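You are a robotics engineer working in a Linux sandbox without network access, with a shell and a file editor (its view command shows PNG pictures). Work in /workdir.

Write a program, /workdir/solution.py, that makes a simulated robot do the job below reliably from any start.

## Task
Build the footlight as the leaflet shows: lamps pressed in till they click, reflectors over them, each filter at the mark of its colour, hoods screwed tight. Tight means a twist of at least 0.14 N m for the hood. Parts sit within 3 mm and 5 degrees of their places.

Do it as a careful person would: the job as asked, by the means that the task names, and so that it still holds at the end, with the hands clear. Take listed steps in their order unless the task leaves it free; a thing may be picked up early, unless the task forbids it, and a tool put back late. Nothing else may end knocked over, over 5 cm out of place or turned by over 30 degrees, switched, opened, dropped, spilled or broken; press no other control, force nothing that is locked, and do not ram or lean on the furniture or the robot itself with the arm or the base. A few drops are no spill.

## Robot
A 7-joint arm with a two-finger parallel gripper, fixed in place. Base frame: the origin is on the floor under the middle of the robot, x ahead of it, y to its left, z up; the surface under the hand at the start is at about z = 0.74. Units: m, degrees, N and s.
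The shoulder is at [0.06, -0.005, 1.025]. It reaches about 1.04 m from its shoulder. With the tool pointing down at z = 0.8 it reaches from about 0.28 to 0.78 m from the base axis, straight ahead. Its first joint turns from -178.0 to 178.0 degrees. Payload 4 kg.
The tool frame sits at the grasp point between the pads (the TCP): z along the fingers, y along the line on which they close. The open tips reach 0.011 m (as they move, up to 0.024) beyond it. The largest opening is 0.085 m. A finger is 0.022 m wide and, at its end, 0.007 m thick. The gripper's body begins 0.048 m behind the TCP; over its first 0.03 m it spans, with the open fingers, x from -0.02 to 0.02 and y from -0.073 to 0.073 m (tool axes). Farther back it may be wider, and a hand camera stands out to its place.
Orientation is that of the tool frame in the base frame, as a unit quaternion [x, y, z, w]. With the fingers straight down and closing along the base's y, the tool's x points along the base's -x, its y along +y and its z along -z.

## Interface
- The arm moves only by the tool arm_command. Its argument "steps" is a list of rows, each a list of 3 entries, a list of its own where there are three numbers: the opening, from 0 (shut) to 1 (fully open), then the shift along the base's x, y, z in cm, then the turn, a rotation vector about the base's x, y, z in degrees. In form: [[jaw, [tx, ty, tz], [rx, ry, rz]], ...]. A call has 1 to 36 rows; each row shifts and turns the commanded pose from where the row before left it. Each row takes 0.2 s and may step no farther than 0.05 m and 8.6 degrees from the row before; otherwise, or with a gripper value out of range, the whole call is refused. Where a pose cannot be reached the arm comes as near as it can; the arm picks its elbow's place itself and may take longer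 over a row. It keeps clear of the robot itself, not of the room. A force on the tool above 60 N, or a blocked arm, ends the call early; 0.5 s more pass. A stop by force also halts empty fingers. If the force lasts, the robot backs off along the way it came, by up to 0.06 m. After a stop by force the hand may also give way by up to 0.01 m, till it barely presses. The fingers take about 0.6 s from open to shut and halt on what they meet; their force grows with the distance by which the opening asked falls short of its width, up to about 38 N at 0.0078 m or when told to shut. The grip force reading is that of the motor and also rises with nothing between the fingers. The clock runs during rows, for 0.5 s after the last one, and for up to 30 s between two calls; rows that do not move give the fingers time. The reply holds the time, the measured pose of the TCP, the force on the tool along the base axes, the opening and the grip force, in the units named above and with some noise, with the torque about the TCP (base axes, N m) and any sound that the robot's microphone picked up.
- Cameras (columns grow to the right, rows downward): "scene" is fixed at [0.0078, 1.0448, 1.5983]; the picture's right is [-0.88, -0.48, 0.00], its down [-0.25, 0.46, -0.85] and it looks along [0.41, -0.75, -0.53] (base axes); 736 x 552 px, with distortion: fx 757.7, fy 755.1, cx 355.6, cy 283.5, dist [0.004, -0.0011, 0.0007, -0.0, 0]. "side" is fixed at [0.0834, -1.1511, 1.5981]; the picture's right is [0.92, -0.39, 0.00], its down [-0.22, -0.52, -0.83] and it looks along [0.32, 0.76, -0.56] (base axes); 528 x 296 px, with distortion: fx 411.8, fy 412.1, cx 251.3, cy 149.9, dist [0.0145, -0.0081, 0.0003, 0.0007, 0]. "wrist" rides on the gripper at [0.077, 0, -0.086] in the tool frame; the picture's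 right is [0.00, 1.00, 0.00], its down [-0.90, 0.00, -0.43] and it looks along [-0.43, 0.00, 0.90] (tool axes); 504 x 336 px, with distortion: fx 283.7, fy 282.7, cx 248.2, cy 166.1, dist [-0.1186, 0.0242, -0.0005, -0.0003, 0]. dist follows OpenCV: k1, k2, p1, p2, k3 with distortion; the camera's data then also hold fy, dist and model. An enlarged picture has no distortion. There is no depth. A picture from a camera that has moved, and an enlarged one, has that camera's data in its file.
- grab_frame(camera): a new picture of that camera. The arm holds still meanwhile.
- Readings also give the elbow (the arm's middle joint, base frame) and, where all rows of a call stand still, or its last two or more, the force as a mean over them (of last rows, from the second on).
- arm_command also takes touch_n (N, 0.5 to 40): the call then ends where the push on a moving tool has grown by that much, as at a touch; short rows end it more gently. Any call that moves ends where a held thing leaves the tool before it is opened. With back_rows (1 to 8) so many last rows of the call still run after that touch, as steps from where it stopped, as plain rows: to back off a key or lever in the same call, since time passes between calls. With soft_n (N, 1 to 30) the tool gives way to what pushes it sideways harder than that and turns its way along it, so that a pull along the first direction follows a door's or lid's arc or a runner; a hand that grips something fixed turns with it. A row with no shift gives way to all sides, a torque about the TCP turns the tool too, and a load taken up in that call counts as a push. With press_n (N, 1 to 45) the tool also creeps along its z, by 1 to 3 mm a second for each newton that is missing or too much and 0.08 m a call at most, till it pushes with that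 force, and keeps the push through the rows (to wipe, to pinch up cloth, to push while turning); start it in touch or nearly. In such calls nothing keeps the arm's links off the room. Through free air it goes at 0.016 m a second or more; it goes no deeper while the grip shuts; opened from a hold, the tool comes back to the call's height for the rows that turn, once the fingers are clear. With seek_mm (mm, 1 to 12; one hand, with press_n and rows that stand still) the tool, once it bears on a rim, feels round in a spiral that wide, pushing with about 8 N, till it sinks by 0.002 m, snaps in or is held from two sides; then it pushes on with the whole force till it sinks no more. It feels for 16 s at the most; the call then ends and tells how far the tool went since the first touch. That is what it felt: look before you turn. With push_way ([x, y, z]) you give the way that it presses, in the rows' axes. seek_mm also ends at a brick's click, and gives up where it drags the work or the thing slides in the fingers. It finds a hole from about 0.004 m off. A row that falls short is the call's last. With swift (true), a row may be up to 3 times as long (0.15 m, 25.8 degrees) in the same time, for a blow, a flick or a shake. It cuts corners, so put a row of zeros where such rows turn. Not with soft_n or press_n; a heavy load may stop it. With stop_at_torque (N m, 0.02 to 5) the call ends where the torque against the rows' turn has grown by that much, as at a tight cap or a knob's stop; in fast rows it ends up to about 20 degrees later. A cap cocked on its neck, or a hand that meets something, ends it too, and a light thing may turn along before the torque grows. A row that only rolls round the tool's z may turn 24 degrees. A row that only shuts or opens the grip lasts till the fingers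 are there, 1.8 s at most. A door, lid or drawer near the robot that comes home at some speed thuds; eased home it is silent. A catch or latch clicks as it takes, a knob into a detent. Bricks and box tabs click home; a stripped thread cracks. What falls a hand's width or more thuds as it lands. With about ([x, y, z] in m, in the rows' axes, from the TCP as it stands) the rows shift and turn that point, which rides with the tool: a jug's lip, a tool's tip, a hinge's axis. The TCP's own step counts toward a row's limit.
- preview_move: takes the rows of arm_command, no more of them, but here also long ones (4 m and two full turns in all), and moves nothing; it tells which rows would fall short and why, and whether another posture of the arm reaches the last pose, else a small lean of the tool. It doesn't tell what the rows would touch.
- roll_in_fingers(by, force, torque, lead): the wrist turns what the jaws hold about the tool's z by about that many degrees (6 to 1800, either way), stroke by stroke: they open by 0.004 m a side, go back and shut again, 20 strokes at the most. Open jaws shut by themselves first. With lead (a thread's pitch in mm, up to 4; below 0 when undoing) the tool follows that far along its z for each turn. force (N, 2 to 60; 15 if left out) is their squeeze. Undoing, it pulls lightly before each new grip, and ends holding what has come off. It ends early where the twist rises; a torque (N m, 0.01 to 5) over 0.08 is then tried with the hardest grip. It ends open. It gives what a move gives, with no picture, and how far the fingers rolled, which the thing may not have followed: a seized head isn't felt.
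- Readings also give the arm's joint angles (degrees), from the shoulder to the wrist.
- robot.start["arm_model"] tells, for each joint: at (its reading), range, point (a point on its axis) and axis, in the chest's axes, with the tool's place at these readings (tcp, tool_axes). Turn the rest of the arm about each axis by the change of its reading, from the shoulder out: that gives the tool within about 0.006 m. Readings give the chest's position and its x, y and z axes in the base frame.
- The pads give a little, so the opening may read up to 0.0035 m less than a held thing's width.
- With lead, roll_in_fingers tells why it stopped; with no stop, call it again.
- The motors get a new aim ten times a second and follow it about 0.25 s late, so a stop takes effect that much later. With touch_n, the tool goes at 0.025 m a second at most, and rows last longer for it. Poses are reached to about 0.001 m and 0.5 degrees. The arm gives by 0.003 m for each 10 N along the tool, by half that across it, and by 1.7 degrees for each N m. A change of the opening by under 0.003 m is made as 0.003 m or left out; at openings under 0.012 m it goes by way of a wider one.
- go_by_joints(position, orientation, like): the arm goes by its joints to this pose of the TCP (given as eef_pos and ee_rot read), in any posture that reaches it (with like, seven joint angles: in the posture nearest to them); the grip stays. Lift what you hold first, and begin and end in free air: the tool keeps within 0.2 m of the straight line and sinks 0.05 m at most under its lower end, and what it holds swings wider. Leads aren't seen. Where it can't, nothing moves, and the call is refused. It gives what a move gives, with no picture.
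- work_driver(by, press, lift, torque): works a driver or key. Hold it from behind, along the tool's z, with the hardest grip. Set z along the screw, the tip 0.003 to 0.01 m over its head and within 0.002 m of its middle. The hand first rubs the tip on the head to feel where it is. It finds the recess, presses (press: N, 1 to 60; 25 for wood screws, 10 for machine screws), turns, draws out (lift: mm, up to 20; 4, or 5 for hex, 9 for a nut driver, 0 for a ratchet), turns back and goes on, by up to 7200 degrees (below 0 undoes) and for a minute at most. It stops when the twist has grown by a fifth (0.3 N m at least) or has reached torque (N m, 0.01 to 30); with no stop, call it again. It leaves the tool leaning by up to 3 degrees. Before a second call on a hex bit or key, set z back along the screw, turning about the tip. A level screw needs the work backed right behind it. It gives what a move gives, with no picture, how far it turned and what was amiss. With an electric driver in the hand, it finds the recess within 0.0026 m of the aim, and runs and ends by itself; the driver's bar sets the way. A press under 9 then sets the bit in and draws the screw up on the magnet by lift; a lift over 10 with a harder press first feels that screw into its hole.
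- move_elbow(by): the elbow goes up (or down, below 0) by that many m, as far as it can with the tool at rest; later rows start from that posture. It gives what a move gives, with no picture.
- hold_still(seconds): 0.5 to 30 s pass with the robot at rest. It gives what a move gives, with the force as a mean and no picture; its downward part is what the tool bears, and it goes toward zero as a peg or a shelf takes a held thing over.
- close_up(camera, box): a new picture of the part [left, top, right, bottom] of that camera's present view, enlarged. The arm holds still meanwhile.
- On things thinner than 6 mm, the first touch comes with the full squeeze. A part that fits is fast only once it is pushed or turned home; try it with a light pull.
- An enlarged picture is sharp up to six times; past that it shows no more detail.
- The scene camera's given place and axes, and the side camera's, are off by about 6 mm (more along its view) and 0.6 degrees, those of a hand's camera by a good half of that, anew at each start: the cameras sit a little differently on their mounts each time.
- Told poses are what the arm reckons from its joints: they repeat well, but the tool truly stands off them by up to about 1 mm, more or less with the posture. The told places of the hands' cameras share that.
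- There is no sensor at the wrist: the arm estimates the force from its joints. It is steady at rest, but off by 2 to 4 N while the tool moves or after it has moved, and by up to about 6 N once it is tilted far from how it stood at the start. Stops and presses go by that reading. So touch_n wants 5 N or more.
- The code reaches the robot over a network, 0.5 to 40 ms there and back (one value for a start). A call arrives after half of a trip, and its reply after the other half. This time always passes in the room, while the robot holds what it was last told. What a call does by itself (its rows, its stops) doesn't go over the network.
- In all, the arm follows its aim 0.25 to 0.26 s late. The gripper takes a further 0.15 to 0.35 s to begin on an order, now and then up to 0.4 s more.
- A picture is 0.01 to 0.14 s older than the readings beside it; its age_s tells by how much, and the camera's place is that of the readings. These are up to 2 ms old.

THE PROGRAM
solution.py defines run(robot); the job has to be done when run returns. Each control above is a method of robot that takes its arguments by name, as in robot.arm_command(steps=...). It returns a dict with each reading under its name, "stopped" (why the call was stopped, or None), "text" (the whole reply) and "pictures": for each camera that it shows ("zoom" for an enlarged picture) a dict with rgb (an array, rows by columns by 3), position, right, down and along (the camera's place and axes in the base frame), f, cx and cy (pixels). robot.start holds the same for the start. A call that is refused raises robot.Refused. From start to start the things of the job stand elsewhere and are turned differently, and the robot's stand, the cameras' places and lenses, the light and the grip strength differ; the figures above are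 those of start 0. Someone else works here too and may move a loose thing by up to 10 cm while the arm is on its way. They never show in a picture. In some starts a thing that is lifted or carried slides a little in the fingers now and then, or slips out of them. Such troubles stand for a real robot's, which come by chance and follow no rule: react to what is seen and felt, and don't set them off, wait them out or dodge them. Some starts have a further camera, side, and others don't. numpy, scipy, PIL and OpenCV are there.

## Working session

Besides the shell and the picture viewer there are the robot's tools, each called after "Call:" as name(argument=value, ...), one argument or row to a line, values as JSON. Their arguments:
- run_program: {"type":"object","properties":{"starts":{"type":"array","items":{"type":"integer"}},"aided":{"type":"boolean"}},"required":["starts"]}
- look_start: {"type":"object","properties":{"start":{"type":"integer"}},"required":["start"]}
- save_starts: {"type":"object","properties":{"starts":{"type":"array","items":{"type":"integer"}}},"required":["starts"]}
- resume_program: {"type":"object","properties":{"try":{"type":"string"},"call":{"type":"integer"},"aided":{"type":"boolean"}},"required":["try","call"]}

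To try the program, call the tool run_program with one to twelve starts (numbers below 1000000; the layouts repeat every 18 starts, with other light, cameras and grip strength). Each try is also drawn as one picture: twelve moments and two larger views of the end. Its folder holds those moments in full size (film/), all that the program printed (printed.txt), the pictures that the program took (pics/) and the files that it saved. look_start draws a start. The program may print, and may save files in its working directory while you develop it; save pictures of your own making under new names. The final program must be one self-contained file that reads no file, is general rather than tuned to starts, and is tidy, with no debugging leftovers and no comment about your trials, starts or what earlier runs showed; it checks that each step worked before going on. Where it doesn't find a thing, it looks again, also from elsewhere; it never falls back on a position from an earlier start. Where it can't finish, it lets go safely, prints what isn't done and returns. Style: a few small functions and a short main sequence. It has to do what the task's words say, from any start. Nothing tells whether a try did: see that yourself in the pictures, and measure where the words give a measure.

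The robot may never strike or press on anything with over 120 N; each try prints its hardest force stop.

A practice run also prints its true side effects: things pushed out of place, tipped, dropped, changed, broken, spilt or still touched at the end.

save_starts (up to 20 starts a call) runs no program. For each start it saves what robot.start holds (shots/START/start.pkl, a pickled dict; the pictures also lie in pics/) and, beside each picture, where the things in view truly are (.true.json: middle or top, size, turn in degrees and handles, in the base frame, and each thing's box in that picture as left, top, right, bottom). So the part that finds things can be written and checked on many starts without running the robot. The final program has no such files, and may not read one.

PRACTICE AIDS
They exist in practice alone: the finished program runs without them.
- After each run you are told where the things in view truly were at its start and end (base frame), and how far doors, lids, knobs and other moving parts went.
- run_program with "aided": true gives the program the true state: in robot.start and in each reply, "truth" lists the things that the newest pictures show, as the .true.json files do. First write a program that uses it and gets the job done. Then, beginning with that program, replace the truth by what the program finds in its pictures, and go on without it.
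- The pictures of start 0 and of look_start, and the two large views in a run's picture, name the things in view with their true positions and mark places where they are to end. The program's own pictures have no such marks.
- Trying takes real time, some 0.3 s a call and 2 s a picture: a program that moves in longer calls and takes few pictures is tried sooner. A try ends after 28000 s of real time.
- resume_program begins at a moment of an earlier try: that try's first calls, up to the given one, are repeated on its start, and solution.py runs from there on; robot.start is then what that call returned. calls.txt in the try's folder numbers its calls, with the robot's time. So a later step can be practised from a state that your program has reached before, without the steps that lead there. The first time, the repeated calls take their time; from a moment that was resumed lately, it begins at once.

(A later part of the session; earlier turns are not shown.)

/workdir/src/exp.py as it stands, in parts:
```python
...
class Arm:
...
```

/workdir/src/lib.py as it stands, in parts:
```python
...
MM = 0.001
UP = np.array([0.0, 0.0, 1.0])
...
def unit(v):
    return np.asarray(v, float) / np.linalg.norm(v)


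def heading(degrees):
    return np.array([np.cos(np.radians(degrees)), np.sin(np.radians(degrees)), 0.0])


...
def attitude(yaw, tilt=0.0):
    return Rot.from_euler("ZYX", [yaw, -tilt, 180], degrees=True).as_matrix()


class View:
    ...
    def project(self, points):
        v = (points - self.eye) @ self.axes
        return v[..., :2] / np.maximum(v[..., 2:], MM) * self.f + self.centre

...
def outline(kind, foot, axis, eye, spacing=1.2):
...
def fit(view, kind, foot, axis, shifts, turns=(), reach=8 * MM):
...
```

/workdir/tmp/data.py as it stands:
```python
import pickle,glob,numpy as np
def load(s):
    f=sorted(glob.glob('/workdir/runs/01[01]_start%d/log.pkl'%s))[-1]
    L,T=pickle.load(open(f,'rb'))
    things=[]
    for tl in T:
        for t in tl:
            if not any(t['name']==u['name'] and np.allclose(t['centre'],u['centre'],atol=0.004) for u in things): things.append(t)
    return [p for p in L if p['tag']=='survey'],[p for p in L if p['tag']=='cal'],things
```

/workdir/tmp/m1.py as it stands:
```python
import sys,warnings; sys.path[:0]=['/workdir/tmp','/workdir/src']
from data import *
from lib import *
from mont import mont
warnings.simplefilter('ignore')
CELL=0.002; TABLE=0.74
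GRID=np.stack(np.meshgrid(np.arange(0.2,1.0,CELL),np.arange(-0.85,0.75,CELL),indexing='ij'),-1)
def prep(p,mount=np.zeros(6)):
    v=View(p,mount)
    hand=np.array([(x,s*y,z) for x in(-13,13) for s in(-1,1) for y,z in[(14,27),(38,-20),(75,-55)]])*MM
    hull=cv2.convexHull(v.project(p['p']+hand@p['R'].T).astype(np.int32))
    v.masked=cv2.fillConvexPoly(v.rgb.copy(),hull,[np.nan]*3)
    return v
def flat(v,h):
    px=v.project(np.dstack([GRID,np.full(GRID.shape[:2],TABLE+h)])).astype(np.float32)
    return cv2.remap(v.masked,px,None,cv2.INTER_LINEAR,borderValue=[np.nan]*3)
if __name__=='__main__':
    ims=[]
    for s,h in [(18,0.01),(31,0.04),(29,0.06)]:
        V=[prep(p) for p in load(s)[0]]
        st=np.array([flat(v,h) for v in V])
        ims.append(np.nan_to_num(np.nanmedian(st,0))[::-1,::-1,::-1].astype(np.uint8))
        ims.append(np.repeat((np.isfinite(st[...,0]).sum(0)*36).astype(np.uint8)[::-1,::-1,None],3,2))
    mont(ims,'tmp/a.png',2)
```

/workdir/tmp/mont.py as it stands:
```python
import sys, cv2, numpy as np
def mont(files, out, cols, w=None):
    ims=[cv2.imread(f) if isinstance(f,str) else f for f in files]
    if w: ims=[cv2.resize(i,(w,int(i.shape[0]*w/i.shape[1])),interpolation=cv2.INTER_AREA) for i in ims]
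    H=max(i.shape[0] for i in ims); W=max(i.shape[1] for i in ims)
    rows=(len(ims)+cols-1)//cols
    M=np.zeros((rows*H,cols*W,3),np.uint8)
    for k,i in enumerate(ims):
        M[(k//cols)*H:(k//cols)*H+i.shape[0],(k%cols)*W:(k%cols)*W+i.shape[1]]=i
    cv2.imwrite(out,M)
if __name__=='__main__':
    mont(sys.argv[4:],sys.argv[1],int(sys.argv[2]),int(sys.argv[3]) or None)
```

View /workdir/tmp/a.png

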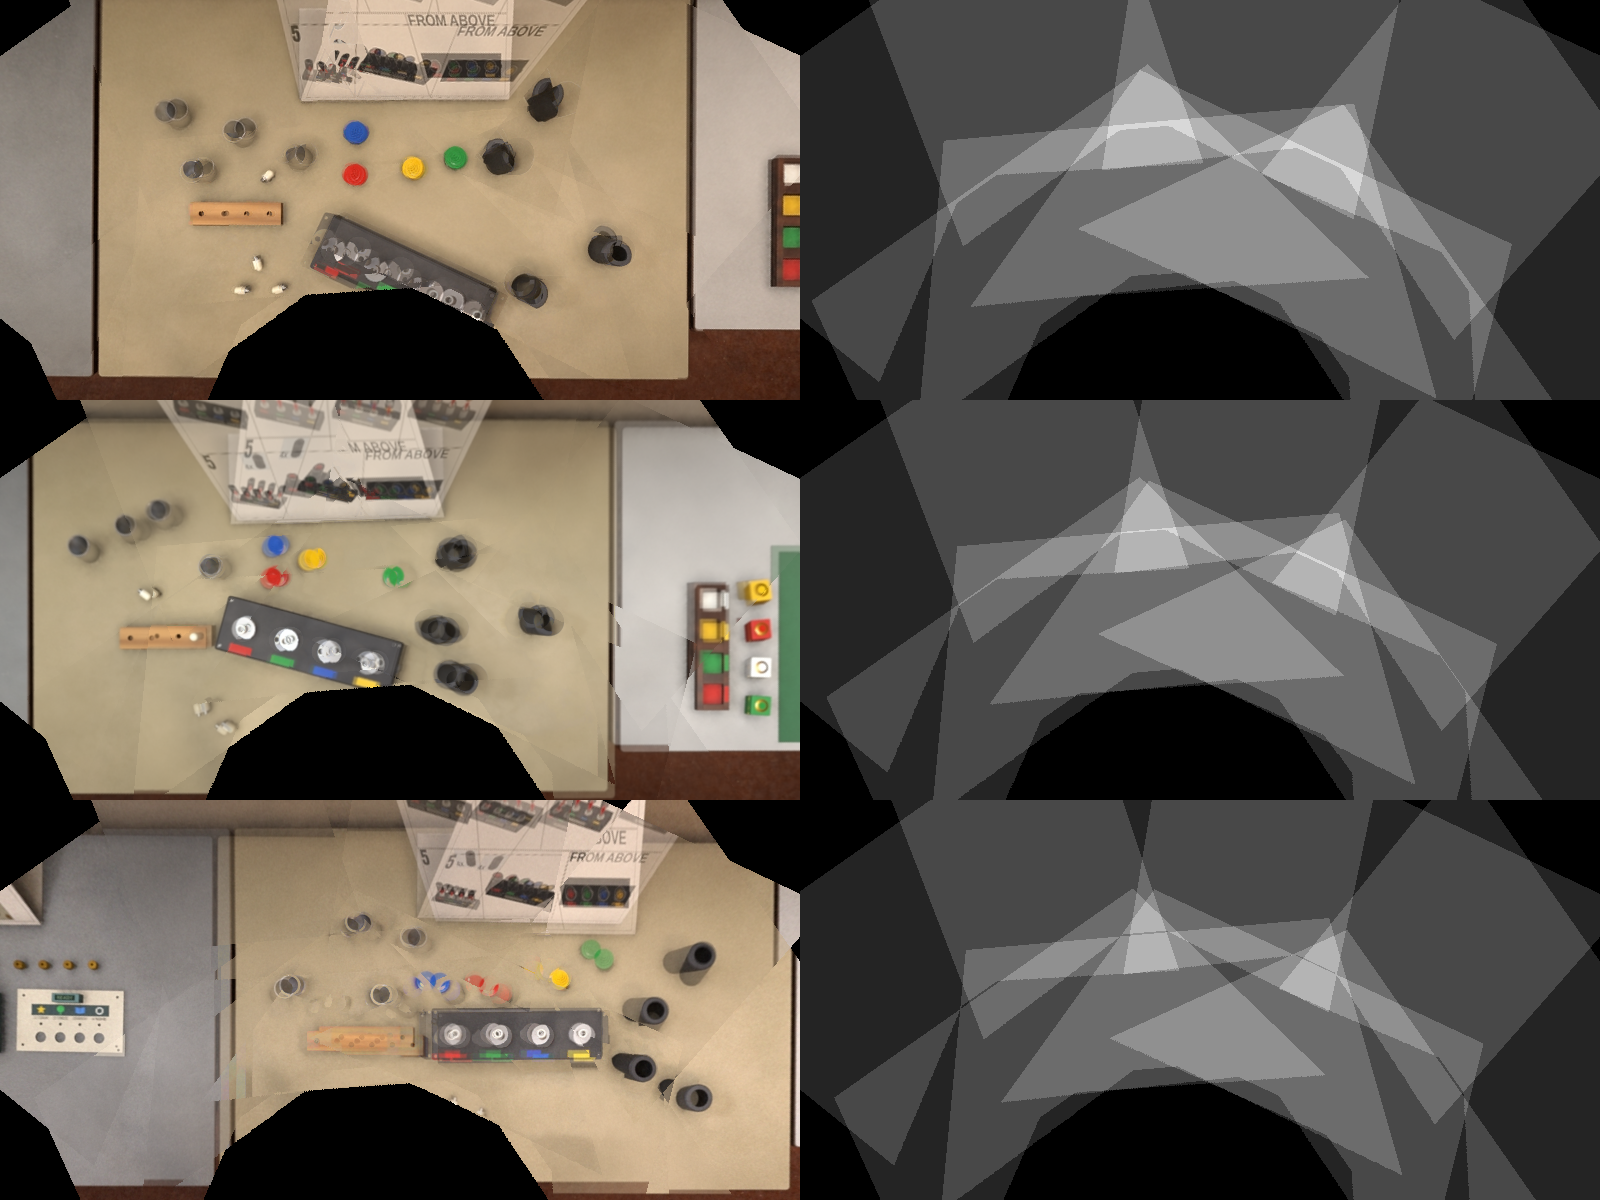

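```bash
cd /workdir && cat > tmp/m2.py <<'E'
from m1 import *
from scipy import ndimage as nd
import time
def rings(V,h,radii,eps=0.03):
    Z=[]
    for v in V:
        im=cv2.GaussianBlur(np.log(flat(v,h)+20),(5,5),0.8)
        gx,gy=np.gradient(im,axis=(0,1)); g=gx+1j*gy
        Z.append((g*g).sum(-1)/((abs(g)**2).sum(-1)+eps**2))
    Z=np.nan_to_num(np.nanmean(Z,0))
    o=np.mgrid[-16:17,-16:17]; o=(o[0]+1j*o[1])*CELL/MM
    w=sum(np.exp(-0.5*((abs(o)-r)/1.2)**2) for r in radii); K=w/w.sum()*np.exp(2j*np.angle(o))
    return cv2.filter2D(Z.real,-1,K.real)+cv2.filter2D(Z.imag,-1,K.imag)
def peaks(m,th,size=15):
    ij=np.argwhere((m>th)&(m==nd.maximum_filter(m,size)))
    return sorted([tuple(i) for i in ij],key=lambda i:-m[i])
def ringcol(im,ij,r0,r1):
    d=np.linalg.norm(GRID-GRID[ij],axis=-1)/MM
    return np.nanmedian(im[(d>=r0)&(d<=r1)],0)
if __name__=='__main__':
  np.set_printoptions(precision=2,suppress=True,linewidth=170)
  for s in map(int,sys.argv[1:]):
    S,C,T=load(s); V=[prep(p) for p in S]
    base=np.nanmedian([flat(v,0) for v in V],0)
    table=np.nanmedian(base[(abs(GRID[...,0]-.55)<.2)&(abs(GRID[...,1]+.1)<.45)],0)
    print('start',s,table)
    for kind,h,radii in [('hood',.060,(17.8,27)),('reflector',.039,(19,22)),('filter',.012,(21.7,)),('socket',.0465,(22,))]:
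        m=rings(V,h,radii); im=np.nanmedian([flat(v,h) for v in V],0)/table
        for ij in peaks(m,0.3)[:9]:
            d=[np.linalg.norm(GRID[ij]-t['centre'][:2]) for t in T]; k=np.argmin(d)
            print('  ',kind,GRID[ij],'%.2f'%m[ij],T[k]['name'][:9] if d[k]<.02 else '-','%.0f'%(d[k]*1000),ringcol(im,ij,0,15),ringcol(im,ij,19,25),ringcol(im,ij,28,33))
E
cd tmp; time python3 m2.py 18 31
```

```text
start 18 [183.9  158.   121.83]
   hood [ 0.5  -0.46] 0.89 hood 4 [0.11 0.11 0.1 ] [0.49 0.52 0.65] [0.91 0.93 0.95]
   hood [ 0.79 -0.34] 0.86 - 136 [0.09 0.08 0.08] [0.4  0.43 0.53] [0.57 0.56 0.57]
   hood [ 0.68 -0.25] 0.85 hood 3 [0.09 0.09 0.08] [0.43 0.46 0.57] [0.66 0.67 0.69]
   hood [ 0.42 -0.31] 0.83 hood 5 [0.13 0.12 0.13] [0.48 0.51 0.63] [0.83 0.84 0.85]
   hood [ 0.45 -0.79] 0.59 - 338 [1.01 0.36 0.4 ] [0.56 0.37 0.39] [0.51 0.38 0.4 ]
   hood [ 0.57 -0.79] 0.58 - 340 [1.2  1.04 0.37] [0.47 0.36 0.3 ] [0.47 0.37 0.36]
   hood [ 0.51 -0.79] 0.57 - 334 [0.36 0.84 0.57] [0.4  0.37 0.36] [0.47 0.39 0.38]
   hood [ 0.63 -0.79] 0.50 - 356 [1.23 1.31 1.54] [0.49 0.37 0.37] [0.6  0.6  0.69]
   hood [0.5  0.05] 0.47 - 123 [1.11 1.21 1.48] [0.64 0.71 0.9 ] [0.47 0.48 0.58]
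   reflector [0.66 0.34] 0.80 reflector 2 [0.49 0.52 0.59] [0.91 0.95 1.03] [0.95 0.95 0.95]
   reflector [0.68 0.15] 0.78 reflector 4 [0.47 0.49 0.53] [0.9  0.93 0.98] [0.91 0.92 0.91]
   reflector [0.73 0.26] 0.78 reflector 4 [0.45 0.46 0.5 ] [0.86 0.88 0.94] [0.91 0.92 0.91]
   reflector [0.77 0.39] 0.75 reflector 3 [0.45 0.47 0.55] [0.79 0.81 0.87] [0.86 0.86 0.85]
   reflector [ 0.52 -0.81] 0.70 - 352 [0.36 0.84 0.57] [0.39 0.41 0.36] [0.46 0.39 0.38]
   reflector [ 0.58 -0.81] 0.70 - 359 [1.21 1.04 0.37] [0.52 0.38 0.24] [0.48 0.38 0.36]
   reflector [ 0.46 -0.81] 0.69 - 355 [1.01 0.36 0.4 ] [0.57 0.36 0.37] [0.52 0.39 0.4 ]
   reflector [0.5  0.06] 0.62 - 127 [1.1  1.2  1.48] [0.75 0.81 0.99] [0.46 0.48 0.59]
   reflector [ 0.5  -0.47] 0.60 hood 8 [0.11 0.11 0.1 ] [0.42 0.45 0.55] [0.48 0.5  0.6 ]
   filter [ 0.66 -0.08] 0.90 yellow fi 4 [1.33 1.17 0.28] [1.01 0.94 0.53] [0.97 0.97 0.95]
   filter [0.73 0.04] 0.90 blue filt 2 [0.26 0.54 1.36] [0.43 0.58 1.12] [0.92 0.93 0.92]
   filter [ 0.68 -0.16] 0.89 green fil 4 [0.3  0.91 0.53] [0.49 0.86 0.58] [0.94 0.95 0.94]
   filter [0.65 0.04] 0.89 red filte 4 [1.16 0.3  0.28] [1.04 0.53 0.51] [0.98 0.98 0.98]
   filter [ 0.59 -0.83] 0.69 - 381 [1.22 1.05 0.37] [0.57 0.42 0.37] [0.47 0.36 0.35]
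   filter [ 0.46 -0.83] 0.67 - 377 [1.02 0.36 0.4 ] [0.66 0.37 0.39] [0.51 0.39 0.41]
   filter [ 0.52 -0.84] 0.66 - 379 [0.36 0.84 0.57] [0.39 0.63 0.49] [0.49 0.39 0.39]
   filter [ 0.65 -0.84] 0.58 - 405 [1.31 1.41 1.67] [0.68 0.63 0.69] [0.48 0.35 0.35]
   filter [ 0.43 -0.29] 0.52 hood 12 [0.32 0.33 0.34] [0.42 0.42 0.44] [0.74 0.74 0.76]
   socket [0.5  0.06] 0.91 - 128 [1.08 1.19 1.46] [0.8  0.86 1.06] [0.45 0.48 0.58]
   socket [ 0.46 -0.02] 0.89 - 41 [1.06 1.15 1.43] [0.73 0.8  0.99] [0.42 0.45 0.56]
   socket [ 0.5  -0.46] 0.82 hood 4 [0.11 0.11 0.1 ] [0.43 0.46 0.57] [0.51 0.53 0.61]
   socket [ 0.57 -0.8 ] 0.68 - 346 [1.21 1.04 0.37] [0.53 0.39 0.34] [0.44 0.34 0.33]
   socket [ 0.51 -0.8 ] 0.67 - 342 [0.36 0.84 0.57] [0.4  0.41 0.38] [0.45 0.38 0.37]
   socket [ 0.46 -0.8 ] 0.67 - 343 [1.01 0.36 0.4 ] [0.55 0.37 0.39] [0.47 0.35 0.37]
   socket [ 0.79 -0.34] 0.66 - 146 [0.13 0.13 0.13] [0.37 0.39 0.47] [0.62 0.62 0.63]
   socket [0.68 0.15] 0.65 reflector 7 [0.48 0.49 0.53] [0.91 0.92 0.97] [0.91 0.91 0.9 ]
   socket [ 0.42 -0.31] 0.64 hood 13 [0.22 0.22 0.25] [0.41 0.42 0.47] [0.65 0.64 0.64]
start 31 [184.69 168.41 135.53]
   hood [ 0.56 -0.33] 0.78 hood 5 [0.13 0.14 0.15] [0.47 0.5  0.62] [0.77 0.77 0.8 ]
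   hood [ 0.69 -0.16] 0.75 - 130 [0.19 0.19 0.2 ] [0.45 0.47 0.58] [0.72 0.73 0.76]
   hood [ 0.54 -0.13] 0.73 hood 4 [0.25 0.25 0.27] [0.45 0.48 0.57] [0.57 0.58 0.61]
   hood [ 0.44 -0.16] 0.72 hood 1 [0.12 0.13 0.13] [0.43 0.46 0.57] [0.59 0.59 0.64]
   hood [ 0.53 -0.75] 0.66 - 432 [1.18 0.49 0.42] [1.   0.53 0.57] [1.02 1.07 1.28]
   hood [ 0.6  -0.76] 0.66 - 436 [1.33 1.17 0.31] [1.11 0.97 0.57] [1.07 1.12 1.1 ]
   hood [0.54 0.26] 0.62 - 104 [1.3  1.43 1.75] [0.85 0.93 1.16] [0.53 0.55 0.68]
   hood [0.49 0.09] 0.61 - 45 [1.16 1.27 1.55] [0.76 0.84 1.05] [0.46 0.52 0.65]
   hood [0.52 0.17] 0.61 - 40 [1.28 1.43 1.76] [0.87 0.96 1.21] [0.49 0.52 0.64]
   reflector [0.71 0.59] 0.89 reflector 7 [0.44 0.47 0.57] [0.8  0.81 0.88] [0.91 0.91 0.9 ]
   reflector [ 0.54 -0.77] 0.75 - 451 [1.17 0.48 0.41] [1.09 0.55 0.62] [1.03 1.06 1.27]
   reflector [0.75 0.5 ] 0.73 reflector 6 [0.41 0.42 0.48] [0.8  0.81 0.85] [0.85 0.85 0.83]
   reflector [ 0.47 -0.68] 0.72 - 364 [0.42 0.95 0.65] [0.46 0.68 0.57] [0.59 0.55 0.58]
   reflector [ 0.41 -0.68] 0.71 - 380 [1.15 0.41 0.46] [0.77 0.44 0.49] [0.68 0.54 0.6 ]
   reflector [ 0.61 -0.77] 0.71 - 453 [1.28 1.13 0.28] [1.19 1.1  0.54] [1.04 1.08 1.16]
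   reflector [ 0.39 -0.78] 0.69 - 482 [0.57 0.93 0.52] [0.74 1.02 0.99] [1.01 1.08 1.29]
   reflector [0.67 0.33] 0.69 reflector 4 [0.53 0.56 0.63] [0.86 0.87 0.92] [1. 1. 1.]
   reflector [0.54 0.26] 0.68 - 103 [1.26 1.38 1.68] [0.86 0.93 1.16] [0.52 0.56 0.68]
   filter [0.72 0.61] 0.94 - 27 [0.44 0.47 0.57] [0.74 0.76 0.85] [0.9 0.9 0.9]
   filter [0.65 0.2 ] 0.92 red filte 3 [1.06 0.28 0.27] [0.95 0.57 0.56] [0.87 0.87 0.86]
   filter [0.72 0.2 ] 0.85 blue filt 1 [0.26 0.54 1.34] [0.48 0.59 1.01] [0.87 0.88 0.89]
   filter [ 0.65 -0.04] 0.84 green fil 4 [0.3  0.89 0.53] [0.52 0.86 0.59] [0.94 0.95 0.93]
   filter [0.69 0.12] 0.80 yellow fi 4 [1.27 1.08 0.16] [1.1  0.99 0.41] [0.93 0.92 0.88]
   filter [ 0.55 -0.79] 0.76 - 469 [1.18 0.53 0.4 ] [1.07 0.47 0.5 ] [1.03 1.02 1.22]
   filter [ 0.61 -0.69] 0.73 - 375 [1.34 1.44 1.7 ] [0.87 0.89 1.03] [0.51 0.42 0.45]
   filter [ 0.41 -0.69] 0.72 - 394 [1.16 0.42 0.47] [0.85 0.41 0.47] [0.69 0.54 0.6 ]
   filter [ 0.54 -0.69] 0.71 - 367 [1.32 1.15 0.42] [0.86 0.72 0.42] [0.56 0.45 0.41]
   socket [0.54 0.26] 0.95 - 103 [1.28 1.41 1.72] [0.92 1.01 1.25] [0.52 0.55 0.67]
   socket [0.52 0.17] 0.87 - 47 [1.32 1.46 1.79] [1.05 1.16 1.45] [0.5  0.53 0.65]
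   socket [0.5  0.09] 0.86 - 40 [1.15 1.26 1.55] [0.9  0.99 1.24] [0.47 0.5  0.63]
   socket [0.47 0.01] 0.82 - 127 [1.06 1.15 1.41] [0.76 0.83 1.02] [0.46 0.49 0.61]
   socket [0.71 0.59] 0.80 reflector 2 [0.45 0.47 0.58] [0.82 0.84 0.89] [0.91 0.92 0.9 ]
   socket [0.67 0.32] 0.79 reflector 1 [0.53 0.55 0.62] [0.91 0.93 1.03] [1. 1. 1.]
   socket [ 0.54 -0.76] 0.72 - 437 [1.18 0.48 0.43] [0.92 0.45 0.47] [1.02 1.03 1.23]
   socket [ 0.61 -0.77] 0.71 - 447 [1.28 1.12 0.29] [1.12 0.98 0.55] [1.06 1.1  1.11]
   socket [ 0.47 -0.67] 0.70 - 361 [0.42 0.95 0.65] [0.48 0.63 0.57] [0.59 0.56 0.6 ]
real	0m10.947s
user	0m10.621s
sys	0m0.736s
```

```bash
cd /workdir && cat > tmp/cal.py <<'E'
import sys; sys.path[:0]=['/workdir/tmp','/workdir/src']
from data import *
from lib import *
from mont import mont
np.set_printoptions(precision=2,suppress=True,linewidth=170)
ims=[]
for s in range(18,36):
    S,C,T=load(s); h=[t for t in T if 'housing' in t['name']][0]
    X0=np.r_[h['centre'][:2],0.7865]+heading(h['yaw'])*0.0427
    mount=np.zeros(6); X=X0.copy()
    for rnd in range(2):
        px=[];sc=[]
        for p in C:
            v=View(p,mount)
            f,_,q=fit(v,'socket',X,UP,np.eye(3)[:2],reach=(10 if rnd==0 else 3)*MM); px.append(v.project(f)); sc.append(q)
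            if rnd and s in (20,25,31):
                im=p['rgb'][...,::-1].copy()
                for u in v.project(outline('socket',f,UP,v.eye)[0]): cv2.circle(im,tuple(np.round(u).astype(int).tolist()),1,(0,0,255),-1)
                ims.append(im)
        def res(x,sz):
            r=[]
            for p,u in zip(C,px):
                v=View.__new__(View); v.f,v.centre=p['f'],np.array([p['cx'],p['cy']]); A=np.column_stack([p['right'],p['down'],p['along']]); v.eye=p['position']+A@x[:3]; v.axes=A@Rot.from_rotvec(x[3:6]).as_matrix()
                r+=list((v.project(x[6:])-u)/v.f*np.linalg.norm(x[6:]-v.eye)/(0.4*MM))
            return np.r_[r,x[:3]/(3*MM),x[3:6]/0.006,(x[8]-0.7865)/sz]
        o=least_squares(res,np.r_[mount,X],args=(0.3*MM,),x_scale=1e-3); mount,X=o.x[:6],o.x[6:]
    o2=least_squares(res,o.x,args=(20*MM,),x_scale=1e-3)
    print(s,h['foot_top_z'],'t',mount[:3]/MM,'r',np.degrees(mount[3:]),'X',(X-X0)/MM,'rms %.2f'%(0.4*np.sqrt(np.mean(o.fun[:-7]**2))),'freez %.1f'%(o2.x[8]/MM),np.array(sc))
mont(ims,'/workdir/tmp/a.png',7,250)
E
time python3 tmp/cal.py
```

```text
18 [0.74, 0.797] t [-0.25 -2.06  0.02] r [ 0.18 -0.06 -0.  ] X [ 0.02 -0.53  0.05] rms 0.17 freez 786.7 [0.89 0.86 0.84 0.91 0.91 0.9  0.93]
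19 [0.74, 0.797] t [0.7  2.31 0.03] r [-0.29  0.09 -0.  ] X [ 0.02 -0.54  0.07] rms 0.10 freez 786.8 [0.88 0.77 0.78 0.9  0.88 0.94]
20 [0.74, 0.797] t [-0.28  1.53  0.68] r [ 0.02 -0.39  0.01] X [ 0.38 -0.56 -0.12] rms 0.36 freez 785.9 [0.73 0.64 0.56 0.68 0.68 0.74 0.67]
21 [0.74, 0.797] t [1.84 3.75 0.16] r [-0.2   0.21 -0.  ] X [ 0.54 -0.91  0.  ] rms 0.24 freez 786.5 [0.9  0.64 0.71 0.88 0.74 0.73 0.9 ]
22 [0.74, 0.797] t [ 0.73 -3.46  0.99] r [-0.23  0.25 -0.03] X [ 0.96 -1.6   0.11] rms 0.48 freez 787.0 [0.72 0.62 0.66 0.65 0.68 0.66 0.65]
23 [0.74, 0.797] t [0.35 2.8  0.2 ] r [ 0.01 -0.22  0.01] X [-0.42  0.46  0.16] rms 0.14 freez 787.2 [0.89 0.81 0.77 0.9  0.79 0.83 0.93]
24 [0.74, 0.797] t [-4.02 -0.33  0.27] r [-0.04 -0.22  0.01] X [-0.23  0.03  0.08] rms 0.28 freez 786.9 [0.9  0.62 0.8  0.88 0.92 0.82 0.92]
25 [0.74, 0.797] t [-3.5  -3.13  0.39] r [ 0.1   0.02 -0.  ] X [ 0.39 -0.02  0.21] rms 0.23 freez 787.5 [0.92 0.86 0.89 0.91 0.93 0.91 0.93]
26 [0.74, 0.797] t [-1.09  1.92  0.63] r [-0.11  0.09  0.02] X [0.22 0.95 0.41] rms 0.40 freez 788.4 [0.86 0.73 0.69 0.69 0.68 0.67 0.68]
27 [0.74, 0.797] t [0.41 3.63 0.63] r [-0.15 -0.04 -0.01] X [ 1.6   0.44 -0.08] rms 0.29 freez 786.1 [0.89 0.65 0.72 0.72 0.75 0.68 0.9 ]
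28 [0.74, 0.797] t [-0.38  2.39  0.67] r [-0.18  0.11  0.01] X [-0.98 -0.43  0.46] rms 0.34 freez 788.6 [0.66 0.5  0.54 0.64 0.58 0.56 0.59]
29 [0.74, 0.797] t [-1.05 -1.18  0.24] r [-0.21  0.21  0.  ] X [-0.38 -0.11 -0.19] rms 0.22 freez 785.6 [0.89 0.73 0.75 0.85 0.77 0.73 0.88]
30 [0.74, 0.797] t [-4.55 -0.44  0.61] r [-0.12  0.15 -0.  ] X [-0.96  0.55  0.36] rms 0.31 freez 788.2 [0.66 0.63 0.68 0.67 0.63 0.62 0.63]
31 [0.74, 0.797] t [-1.59 -2.33  0.37] r [-0.31  0.19 -0.  ] X [0.2  0.55 0.33] rms 0.31 freez 788.0 [0.68 0.59 0.58 0.74 0.66 0.63 0.65]
32 [0.74, 0.797] t [1.49 0.14 0.04] r [-0.19  0.2  -0.  ] X [-1.02 -0.14  0.07] rms 0.12 freez 786.8 [0.91 0.79 0.82 0.94 0.93 0.91 0.95]
33 [0.74, 0.797] t [-1.53  2.9   0.39] r [-0.47  0.02 -0.  ] X [0.15 0.53 0.22] rms 0.32 freez 787.5 [0.89 0.6  0.73 0.73 0.68 0.69 0.67]
34 [0.74, 0.797] t [-4.15  3.48  0.61] r [ 0.04 -0.09 -0.  ] X [0.43 0.01 0.07] rms 0.29 freez 786.8 [0.91 0.57 0.76 0.88 0.86 0.81 0.92]
35 [0.74, 0.797] t [-1.21 -0.33  0.4 ] r [ 0.22 -0.29 -0.  ] X [0.97 0.75 0.01] rms 0.25 freez 786.5 [0.85 0.63 0.72 0.74 0.73 0.71 0.72]
real	0m17.439s
user	0m16.590s
sys	0m1.274s
```

View /workdir/tmp/a.png

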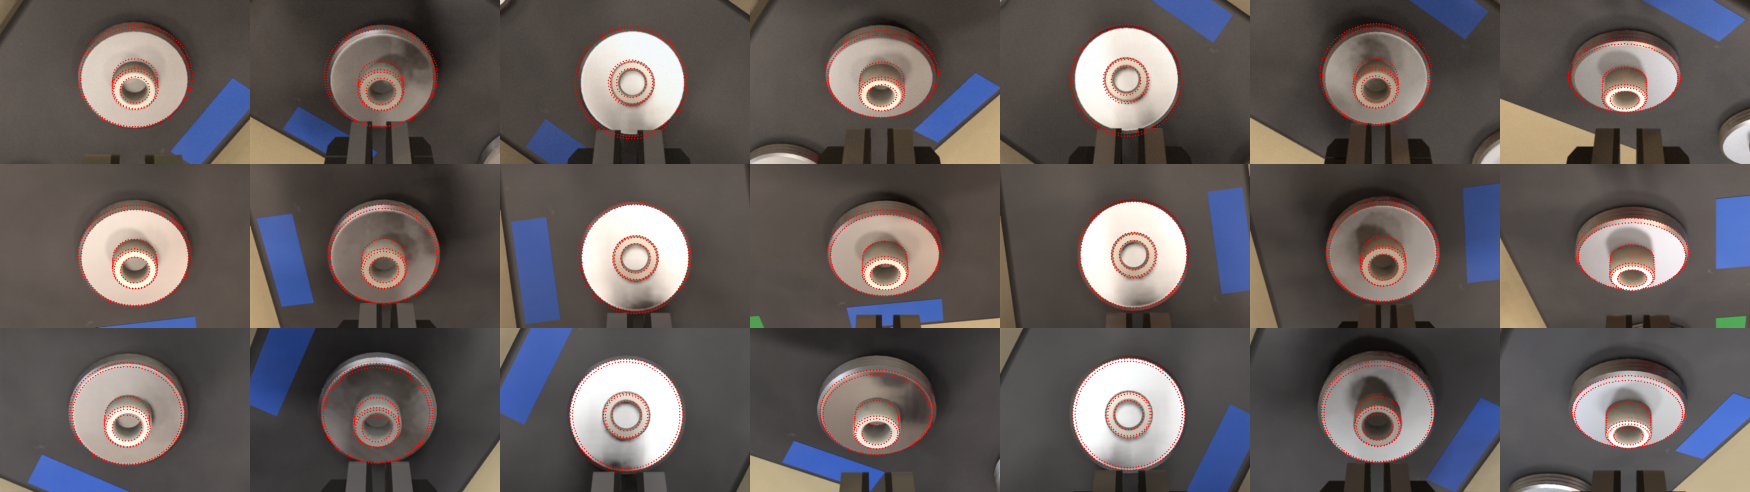

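```bash
cd /workdir && python3 - <<'E'
import sys; sys.path.insert(0,'tmp')
from data import *
for s in range(18,36):
    S,C,T=load(s); d={}
    for t in T: d.setdefault(t['name'].split()[-1],set()).add((tuple(t['size']),t['foot_top_z'][1]) if t['name']!='lamp' else tuple(t['size']))
    print(s,' '.join('%s %s'%(k[:4],list(v)) for k,v in d.items()))
E
head -c 900 shots/2/pics/000_scene.true.json
```

```text
18 hous [((0.36, 0.11, 0.057), 0.797)] refl [((0.044, 0.044, 0.04), 0.78)] filt [((0.044, 0.044, 0.02), 0.759)] lamp [(0.016, 0.016, 0.03)] hood [((0.056, 0.056, 0.061), 0.801)]
19 hous [((0.36, 0.11, 0.057), 0.797)] refl [((0.044, 0.044, 0.04), 0.78)] filt [((0.044, 0.044, 0.02), 0.759)] lamp [(0.016, 0.016, 0.03)] hood [((0.056, 0.056, 0.061), 0.801)]
20 hous [((0.36, 0.11, 0.057), 0.797)] refl [((0.044, 0.044, 0.04), 0.78)] filt [((0.044, 0.044, 0.02), 0.759)] lamp [(0.016, 0.016, 0.03)] hood [((0.056, 0.056, 0.061), 0.801)]
21 hous [((0.36, 0.11, 0.057), 0.797)] refl [((0.044, 0.044, 0.04), 0.78)] filt [((0.044, 0.044, 0.02), 0.759)] lamp [(0.016, 0.016, 0.03)] hood [((0.056, 0.056, 0.061), 0.801)]
22 hous [((0.36, 0.11, 0.057), 0.797)] refl [((0.044, 0.044, 0.04), 0.78)] filt [((0.044, 0.044, 0.02), 0.759)] lamp [(0.016, 0.016, 0.03)] hood [((0.056, 0.056, 0.061), 0.801)]
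23 hous [((0.36, 0.11, 0.057), 0.797)] refl [((0.044, 0.044, 0.04), 0.78)] filt [((0.044, 0.044, 0.02), 0.759)] lamp [(0.016, 0.016, 0.03)] hood [((0.056, 0.056, 0.061), 0.801)]
24 hous [((0.36, 0.11, 0.057), 0.797)] refl [((0.044, 0.044, 0.04), 0.78)] filt [((0.044, 0.044, 0.02), 0.759)] lamp [(0.016, 0.016, 0.03)] hood [((0.056, 0.056, 0.061), 0.801)]
25 hous [((0.36, 0.11, 0.057), 0.797)] refl [((0.044, 0.044, 0.04), 0.78)] filt [((0.044, 0.044, 0.02), 0.759)] lamp [(0.016, 0.016, 0.03)] hood [((0.056, 0.056, 0.061), 0.801)]
26 hous [((0.36, 0.11, 0.057), 0.797)] refl [((0.044, 0.044, 0.04), 0.78)] filt [((0.044, 0.044, 0.02), 0.759)] lamp [(0.016, 0.016, 0.03)] hood [((0.056, 0.056, 0.061), 0.801)]
27 hous [((0.36, 0.11, 0.057), 0.797)] refl [((0.044, 0.044, 0.04), 0.78)] filt [((0.044, 0.044, 0.02), 0.759)] lamp [(0.016, 0.016, 0.03)] hood [((0.056, 0.056, 0.061), 0.801)]
28 hous [((0.36, 0.11, 0.057), 0.797)] refl [((0.044, 0.044, 0.04), 0.78)] filt [((0.044, 0.044, 0.02), 0.759)] lamp [(0.016, 0.016, 0.03)] hood [((0.056, 0.056, 0.061), 0.801)]
29 hous [((0.36, 0.11, 0.057), 0.797)] refl [((0.044, 0.044, 0.04), 0.78)] filt [((0.044, 0.044, 0.02), 0.759)] lamp [(0.016, 0.016, 0.03)] hood [((0.056, 0.056, 0.061), 0.801)]
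30 hous [((0.36, 0.11, 0.057), 0.797)] refl [((0.044, 0.044, 0.04), 0.78)] filt [((0.044, 0.044, 0.02), 0.759)] lamp [(0.016, 0.016, 0.03)] hood [((0.056, 0.056, 0.061), 0.801)]
31 hous [((0.36, 0.11, 0.057), 0.797)] refl [((0.044, 0.044, 0.04), 0.78)] filt [((0.044, 0.044, 0.02), 0.759)] lamp [(0.016, 0.016, 0.03)] hood [((0.056, 0.056, 0.061), 0.801)]
32 hous [((0.36, 0.11, 0.057), 0.797)] refl [((0.044, 0.044, 0.04), 0.78)] filt [((0.044, 0.044, 0.02), 0.759)] lamp [(0.016, 0.016, 0.03)] hood [((0.056, 0.056, 0.061), 0.801)]
33 hous [((0.36, 0.11, 0.057), 0.797)] refl [((0.044, 0.044, 0.04), 0.78)] filt [((0.044, 0.044, 0.02), 0.759)] lamp [(0.016, 0.016, 0.03)] hood [((0.056, 0.056, 0.061), 0.801)]
34 hous [((0.36, 0.11, 0.057), 0.797)] refl [((0.044, 0.044, 0.04), 0.78)] filt [((0.044, 0.044, 0.02), 0.759)] lamp [(0.016, 0.016, 0.03)] hood [((0.056, 0.056, 0.061), 0.801)]
35 hous [((0.36, 0.11, 0.057), 0.797)] refl [((0.044, 0.044, 0.04), 0.78)] filt [((0.044, 0.044, 0.02), 0.759)] lamp [(0.016, 0.016, 0.03)] hood [((0.056, 0.056, 0.061), 0.801)]
{"time_s": 0.0, "things": [{"name": "footlight housing", "centre": [0.495, -0.167, 0.768], "size": [0.36, 0.11, 0.057], "yaw": -59.0, "tilt": 0, "foot_top_z": [0.74, 0.797], "box": [330, 215, 419, 393]}, {"name": "reflector", "centre": [0.565, 0.284, 0.76], "size": [0.044, 0.044, 0.04], "yaw": 56.0, "tilt": 0, "foot_top_z": [0.74, 0.78], "box": [109, 446, 151, 492]}, {"name": "red filter", "centre": [0.73, -0.124, 0.75], "size": [0.044, 0.044, 0.02], "yaw": -148.0, "tilt": 0, "foot_top_z": [0.74, 0.759], "box": [246, 244, 271, 264]}, {"name": "reflector", "centre": [0.671, 0.11, 0.76], "size": [0.044, 0.044, 0.04], "yaw": -89.0, "tilt": 0, "foot_top_z": [0.74, 0.78], "box": [160, 328, 195, 367]}, {"name": "green filter", "centre":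 [0.691, -0.288, 0.75], "size": [0.044, 0.044, 0.02], "yaw": -85.0, "tilt": 0, "foot_top_z": [0.74, 0.759], "box": [322, 206, 346, 225]}, {"name": "reflector", 
```

```bash
cd /workdir && cat > tmp/cal2.py <<'E'
import sys; sys.path[:0]=['/workdir/tmp','/workdir/src']
from data import *
from lib import *
np.set_printoptions(precision=1,suppress=True,linewidth=170)
for s in range(18,36):
    S,C,T=load(s); h=[t for t in T if 'housing' in t['name']][0]
    X0=np.r_[h['centre'][:2],0.7865]+heading(h['yaw'])*0.0427
    out=[];sc=[]
    for p in C:
        v=View(p,np.zeros(6)); ray=unit(X0-v.eye); D=np.linalg.norm(X0-v.eye)
        sh=np.array([v.axes[:,0],v.axes[:,1],ray*4])
        best=max((fit(v,'socket',X0+ray*D*k,UP,sh,reach=9*MM) for k in (-.06,-.02,.02,.06)),key=lambda f:f[2])
        out.append((best[0]-X0)@ray/MM); sc.append(best[2]*100)
    print(s,'f %.0f'%S[0]['f'],np.array(out),np.round(sc))
E
time python3 tmp/cal2.py
```

```text
18 f 244 [-0.5 -0.7 -0.7 -0.9 -0.9 -0.8 -1. ] [89. 87. 87. 91. 94. 90. 93.]
19 f 244 [-0.3 -0.9  4.2 -1.5 -1.6 -1.1] [88. 76. 68. 93. 87. 94.]
20 f 244 [7.3 7.1 6.4 6.5 6.  6.4 6.4] [90. 77. 80. 91. 90. 91. 94.]
21 f 244 [-3.5 -3.2 -3.6 -3.8 -3.8 -3.9 -3.7] [90. 79. 77. 93. 90. 87. 93.]
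22 f 244 [-8.2 -7.4 -7.8 -8.5 -8.3 -8.4 -8.3] [89. 82. 87. 91. 91. 91. 93.]
23 f 244 [-1.4 -1.9 -2.4 -1.8 -2.6 -2.1 -1.8] [90. 81. 86. 92. 89. 86. 95.]
24 f 244 [2.2 2.6 2.1 2.6 1.7 2.  1.8] [90. 79. 83. 92. 93. 90. 94.]
25 f 244 [-0.2 -0.4 -1.3 -0.5 -1.  -0.8 -0.6] [92. 86. 90. 91. 94. 91. 93.]
26 f 244 [-5.9 -6.3 -6.9 -5.9 -6.6 -5.8 -5.4] [90. 87. 89. 89. 87. 86. 94.]
27 f 244 [3.2 2.7 8.  3.  2.6 3.2 3.5] [89. 80. 68. 93. 85. 83. 94.]
28 f 244 [-11.5 -11.1 -11.7 -10.9 -11.8 -12.1 -12.2] [93. 76. 78. 93. 92. 89. 94.]
29 f 244 [-2.4 -2.3 -3.1 -2.8 -3.6 -3.3 -3.4] [90. 79. 81. 92. 94. 89. 93.]
30 f 244 [ -8.9 -10.  -10.1  -9.3 -10.4 -10.1 -10.1] [88. 84. 88. 91. 91. 93. 93.]
31 f 244 [-10.2 -10.8 -10.9 -10.3 -10.7  -9.9  -9.9] [92. 85. 92. 92. 91. 88. 91.]
32 f 244 [-0.1  0.6  4.7  0.9 -0.5 -0.2  0. ] [92. 80. 73. 94. 94. 92. 95.]
33 f 244 [-6.2 -5.6 -1.2 -5.  -6.3 -5.9 -5.4] [89. 76. 73. 92. 88. 88. 95.]
34 f 244 [1.4 1.7 1.4 1.6 1.3 1.5 1.6] [89. 76. 77. 92. 88. 88. 94.]
35 f 244 [-6.1 -6.1 -6.  -6.5 -6.2 -5.9 -6.2] [89. 82. 86. 91. 93. 89. 95.]
real	0m47.819s
user	0m45.180s
sys	0m4.132s
```

```bash
cd /workdir
cat > src/e6.py <<'E'
def run(robot):
    a=Arm(robot)
    print({k:v for k,v in robot.start.items() if k not in ('pictures','text','arm_model')})
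    R=attitude(0,0)
    l=robot.go_by_joints(position=[0.45,0,1.0],orientation=Rot.from_matrix(R).as_quat().tolist(),like=[0,20,0,90,0,70,0]); a.last=l; a.aim=(a.p,a.R); print(l['t'],l['joint angles'])
    for rows in ([[1,[10,0,-10],[0,0,30]]],[[1,[10,0,-10],[0,0,30]],[1,[40,0,0],[0,0,0]]],[[1,[0,0,0],[0,0,100]],[1,[0,0,0],[0,0,100]]],[[1,[-30,0,-20],[0,0,0]]]):
        t=time.time(); r=robot.preview_move(steps=rows); print(round(time.time()-t,2),{k:v for k,v in r.items() if k!='pictures'})
    r=robot.arm_command(steps=[[1,[4,0,0],[0,0,0]]]*14); print({k:v for k,v in r.items() if k!='pictures'})
E
cat src/lib.py src/exp.py src/e6.py > solution.py
```

```text
(no output)
```

Call:
run_program(
  starts=[0],
  aided=true,
)

```text
start 0: the program ran to its end; ended at 11 s after 6 calls; force stops 0; side effects: none; picture: runs/012_start0/film.png
truly, at the start (base frame, m): footlight housing middle [0.448, -0.061, 0.768], turned -115.0 degrees; reflector middle [0.657, 0.344, 0.76], turned 107.0 degrees; red filter middle [0.652, 0.042, 0.75], turned 114.0 degrees; reflector middle [0.685, 0.153, 0.76], turned -77.0 degrees; green filter middle [0.686, -0.161, 0.75], turned -70.0 degrees; reflector middle [0.768, 0.395, 0.76], turned 27.0 degrees; blue filter middle [0.736, 0.04, 0.75], turned -80.0 degrees; reflector middle [0.733, 0.266, 0.76], turned 59.0 degrees; yellow filter middle [0.665, -0.075, 0.75], turned -41.0 degrees; lamp middle [0.42, 0.265, 0.748], turned 90.0 degrees; hood middle [0.427, -0.306, 0.77], turned -136.0 degrees; lamp middle [0.423, 0.19, 0.748], turned 107.0 degrees; hood middle [0.504, -0.46, 0.77], turned 55.0 degrees; lamp middle [0.474, 0.235, 0.748], turned -162.0 degrees; hood middle [0.683, -0.249, 0.77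], turned -129.0 degrees; lamp middle [0.649, 0.218, 0.748], turned -48.0 degrees
truly, at the end (base frame, m): footlight housing middle [0.448, -0.061, 0.768], turned -115.0 degrees; reflector middle [0.657, 0.344, 0.76], turned 107.0 degrees; red filter middle [0.652, 0.042, 0.75], turned 114.0 degrees; reflector middle [0.685, 0.153, 0.76], turned -77.0 degrees; green filter middle [0.686, -0.161, 0.75], turned -70.0 degrees; reflector middle [0.768, 0.395, 0.76], turned 27.0 degrees; blue filter middle [0.736, 0.04, 0.75], turned -80.0 degrees; reflector middle [0.733, 0.266, 0.76], turned 59.0 degrees; yellow filter middle [0.665, -0.075, 0.75], turned -41.0 degrees; lamp middle [0.42, 0.265, 0.748], turned 90.0 degrees; hood middle [0.427, -0.306, 0.77], turned -136.0 degrees; lamp middle [0.423, 0.19, 0.748], turned 107.0 degrees; hood middle [0.504, -0.46, 0.77], turned 55.0 degrees; lamp middle [0.474, 0.235, 0.748], turned -162.0 degrees; hood middle [0.683, -0.249, 0.77], turned -129.0 degrees; lamp middle [0.649, 0.218, 0.748], turned -48.0 degrees
rm can': 'row 8 (row 8: joint 4 at its end (1 is at the shoulder); short by 0.032 m and 0.0 degrees)', "joints allow a turn about the tool's z of": [170.0, -170.0], 'chest position': [0.0, -0.0001, 1.025], 'chest axes': [[1.0, 0.0, 0.0], [0.0, 1.0, 0.0], [0.0, 0.0, 1.0]], 'truth': [{'name': 'footlight housing', 'centre': [0.448, -0.061, 0.768], 'size': [0.36, 0.11, 0.057], 'yaw': -115.0, 'tilt': 0, 'foot_top_z': [0.74, 0.797]}, {'name': 'reflector', 'centre': [0.657, 0.344, 0.76], 'size': [0.044, 0.044, 0.04], 'yaw': 107.0, 'tilt': 0, 'foot_top_z': [0.74, 0.78]}, {'name': 'red filter', 'centre': [0.652, 0.042, 0.75], 'size': [0.044, 0.044, 0.02], 'yaw': 114.0, 'tilt': 0, 'foot_top_z': [0.74, 0.759]}, {'name':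 'reflector', 'centre': [0.685, 0.153, 0.76], 'size': [0.044, 0.044, 0.04], 'yaw': -77.0, 'tilt': 0, 'foot_top_z': [0.74, 0.78]}, {'name': 'green filter', 'centre': [0.686, -0.161, 0.75], 'size': [0.044, 0.044, 0.02], 'yaw': -70.0, 'tilt': 0, 'foot_top_z': [0.74, 0.759]}, {'name': 'reflector', 'centre': [0.768, 0.395, 0.76], 'size': [0.044, 0.044, 0.04], 'yaw': 27.0, 'tilt': 0, 'foot_top_z': [0.74, 0.78]}, {'name': 'blue filter', 'centre': [0.736, 0.04, 0.75], 'size': [0.044, 0.044, 0.02], 'yaw': -80.0, 'tilt': 0, 'foot_top_z': [0.74, 0.759]}, {'name': 'reflector', 'centre': [0.733, 0.266, 0.76], 'size': [0.044, 0.044, 0.04], 'yaw': 59.0, 'tilt': 0, 'foot_top_z': [0.74, 0.78]}, {'name': 'yellow filter', 'centre': [0.665, -0.075, 0.75], 'size': [0.044, 0.044, 0.02], 'yaw': -41.0, 'tilt': 0, 'foot_top_z': [0.74, 0.759]}, {'name': 'lamp', 'centre': [0.42, 0.265, 0.748], 'size': [0.016, 0.016, 0.03], 'yaw': 90.0, 'tilt': 90, 'foot_top_z': [0.74, 0.756]}, {'name': 'hood', 'centre': [0.427, -0.306, 0.77], 'size': [0.056, 0.056, 0.061], 'yaw': -136.0, 'tilt': 0, 'foot_top_z': [0.74, 0.801]}, {'name': 'lamp', 'centre': [0.423, 0.19, 0.748], 'size': [0.016, 0.016, 0.03], 'yaw': 107.0, 'tilt': 90, 'foot_top_z': [0.74, 0.756]}, {'name': 'hood', 'centre': [0.504, -0.46, 0.77], 'size': [0.056, 0.056, 0.061], 'yaw': 55.0, 'tilt': 0, 'foot_top_z': [0.74, 0.801]}, {'name': 'lamp', 'centre': [0.474, 0.235, 0.748], 'size': [0.016, 0.016, 0.03], 'yaw': -162.0, 'tilt': 90, 'foot_top_z': [0.74, 0.756]}, {'name': 'hood', 'centre': [0.683, -0.249, 0.77], 'size': [0.056, 0.056, 0.061], 'yaw': -129.0, 'tilt': 0, 'foot_top_z': [0.74, 0.801]}, {'name': 'lamp', 'centre': [0.649, 0.218, 0.748], 'size': [0.016, 0.016, 0.03], 'yaw': -48.0, 'tilt': 90, 'foot_top_z': [0.74, 0.756]}]}
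```

```bash
cd /workdir && sed "s/'truth': .*//" runs/012_start0/printed.txt | cut -c1-1500
```

```text
{'stopped': None, 't': 0.0, 'eef_pos': [0.4501, -0.184, 1.0605], 'ee_rot': [-0.001, 1.0, 0.001, 0.001], 'force': [0.0, 0.0, 0.0], 'moment': [0.0, 0.0, 0.0], 'finger_gap': 0.0851, 'grasp_force': 0.1, 'joint angles': [5.0, 19.5, 43.5, 84.7, -13.5, 81.1, -140.9], 'elbow': [0.204, 0.0059, 1.42], 'chest position': [0.0, -0.0001, 1.025], 'chest axes': [[1.0, 0.0, 0.0], [0.0, 1.0, 0.0], [0.0, 0.0, 1.0]], 
7.7 [-5.7, 14.3, -6.8, 98.9, 1.7, 67.1, -1.6]
0.45 {'stopped': None, 'text': 'every row is in reach', 'every row is in reach': '', 
0.28 {'stopped': None, 'text': 'would fall short: row 2 (row 2: joint 4 at its end (1 is at the shoulder); short by 0.177 m and 0.0 degrees; no clear posture reaches the last pose from here)', 'would fall short': 'row 2 (row 2: joint 4 at its end (1 is at the shoulder); short by 0.177 m and 0.0 degrees; no clear posture reaches the last pose from here)', 
0.09 {'stopped': None, 'text': 'every row is in reach', 'every row is in reach': '', 
0.21 {'stopped': None, 'text': 'would fall short: row 1 (row 1: joint 4 at its end (1 is at the shoulder); short by 0.117 m and 0.0 degrees; no clear posture reaches the last pose from here; it does with the tool turned by [0.0, 30.0, 0.0] degrees about the base axes)', 'would fall short': 'row 1 (row 1: joint 4 at its end (1 is at the shoulder); short by 0.117 m and 0.0 degrees; no clear posture reaches the last pose from here; it does with the tool turned by [0.0, 30.0, 0.0] degrees about the base axes)', 
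{'stopped': None, 'text': "t: 10.9\neef_pos: [0.7382, -0.0, 0.9995]\nee_rot: [1.0, 0.001, 0.001, -0.001]\nforce: [0.7, -1.5, 1.2]\nmoment: [0.11, 0.23, -0.07]\nfinger_gap: 0.0851\ngrasp_force: 0.0\njoint angles: [-0.2, 66.8, -2.8, 1.1, 2.6, 112.0, 0.2]\nelbow: [0.4471, -0.007, 1.1912]\nout of reach, approached as far as the arm can: row 8 (row 8: joint 4 at its end (1 is at the shoulder); short by 0.032 m and 0.0 degrees)\njoints allow a turn about the tool's z of: [170.0, -170.0]\nchest position: [0.0, -0.0001, 1.025]\nchest axes: [[1.0, 0.0, 0.0], [0.0, 1.0, 0.0], [0.0, 0.0, 1.0]]", 't': 10.9, 'eef_pos': [0.7382, -0.0, 0.9995], 'ee_rot': [1.0, 0.001, 0.001, -0.001], 'force': [0.7, -1.5, 1.2], 'moment': [0.11, 0.23, -0.07], 'finger_gap': 0.0851, 'grasp_force': 0.0, 'joint angles': [-0.2, 66.8, -2.8, 1.1, 2.6, 112.0, 0.2], 'elbow': [0.4471, -0.007, 1.1912], 'out of reach, approached as far as the arm can': 'row 8 (row 8: joint 4 at its end (1 is at the shoulder); short by 0.032 m and 0.0 degrees)', "joints allow a turn about the tool's z of": [170.0, -170.0], 'chest position': [0.0, -0.0001, 1.025], 'chest axes': [[1.0, 0.0, 0.0], [0.0, 1.0, 0.0], [0.0, 0.0, 1.0]], 
```

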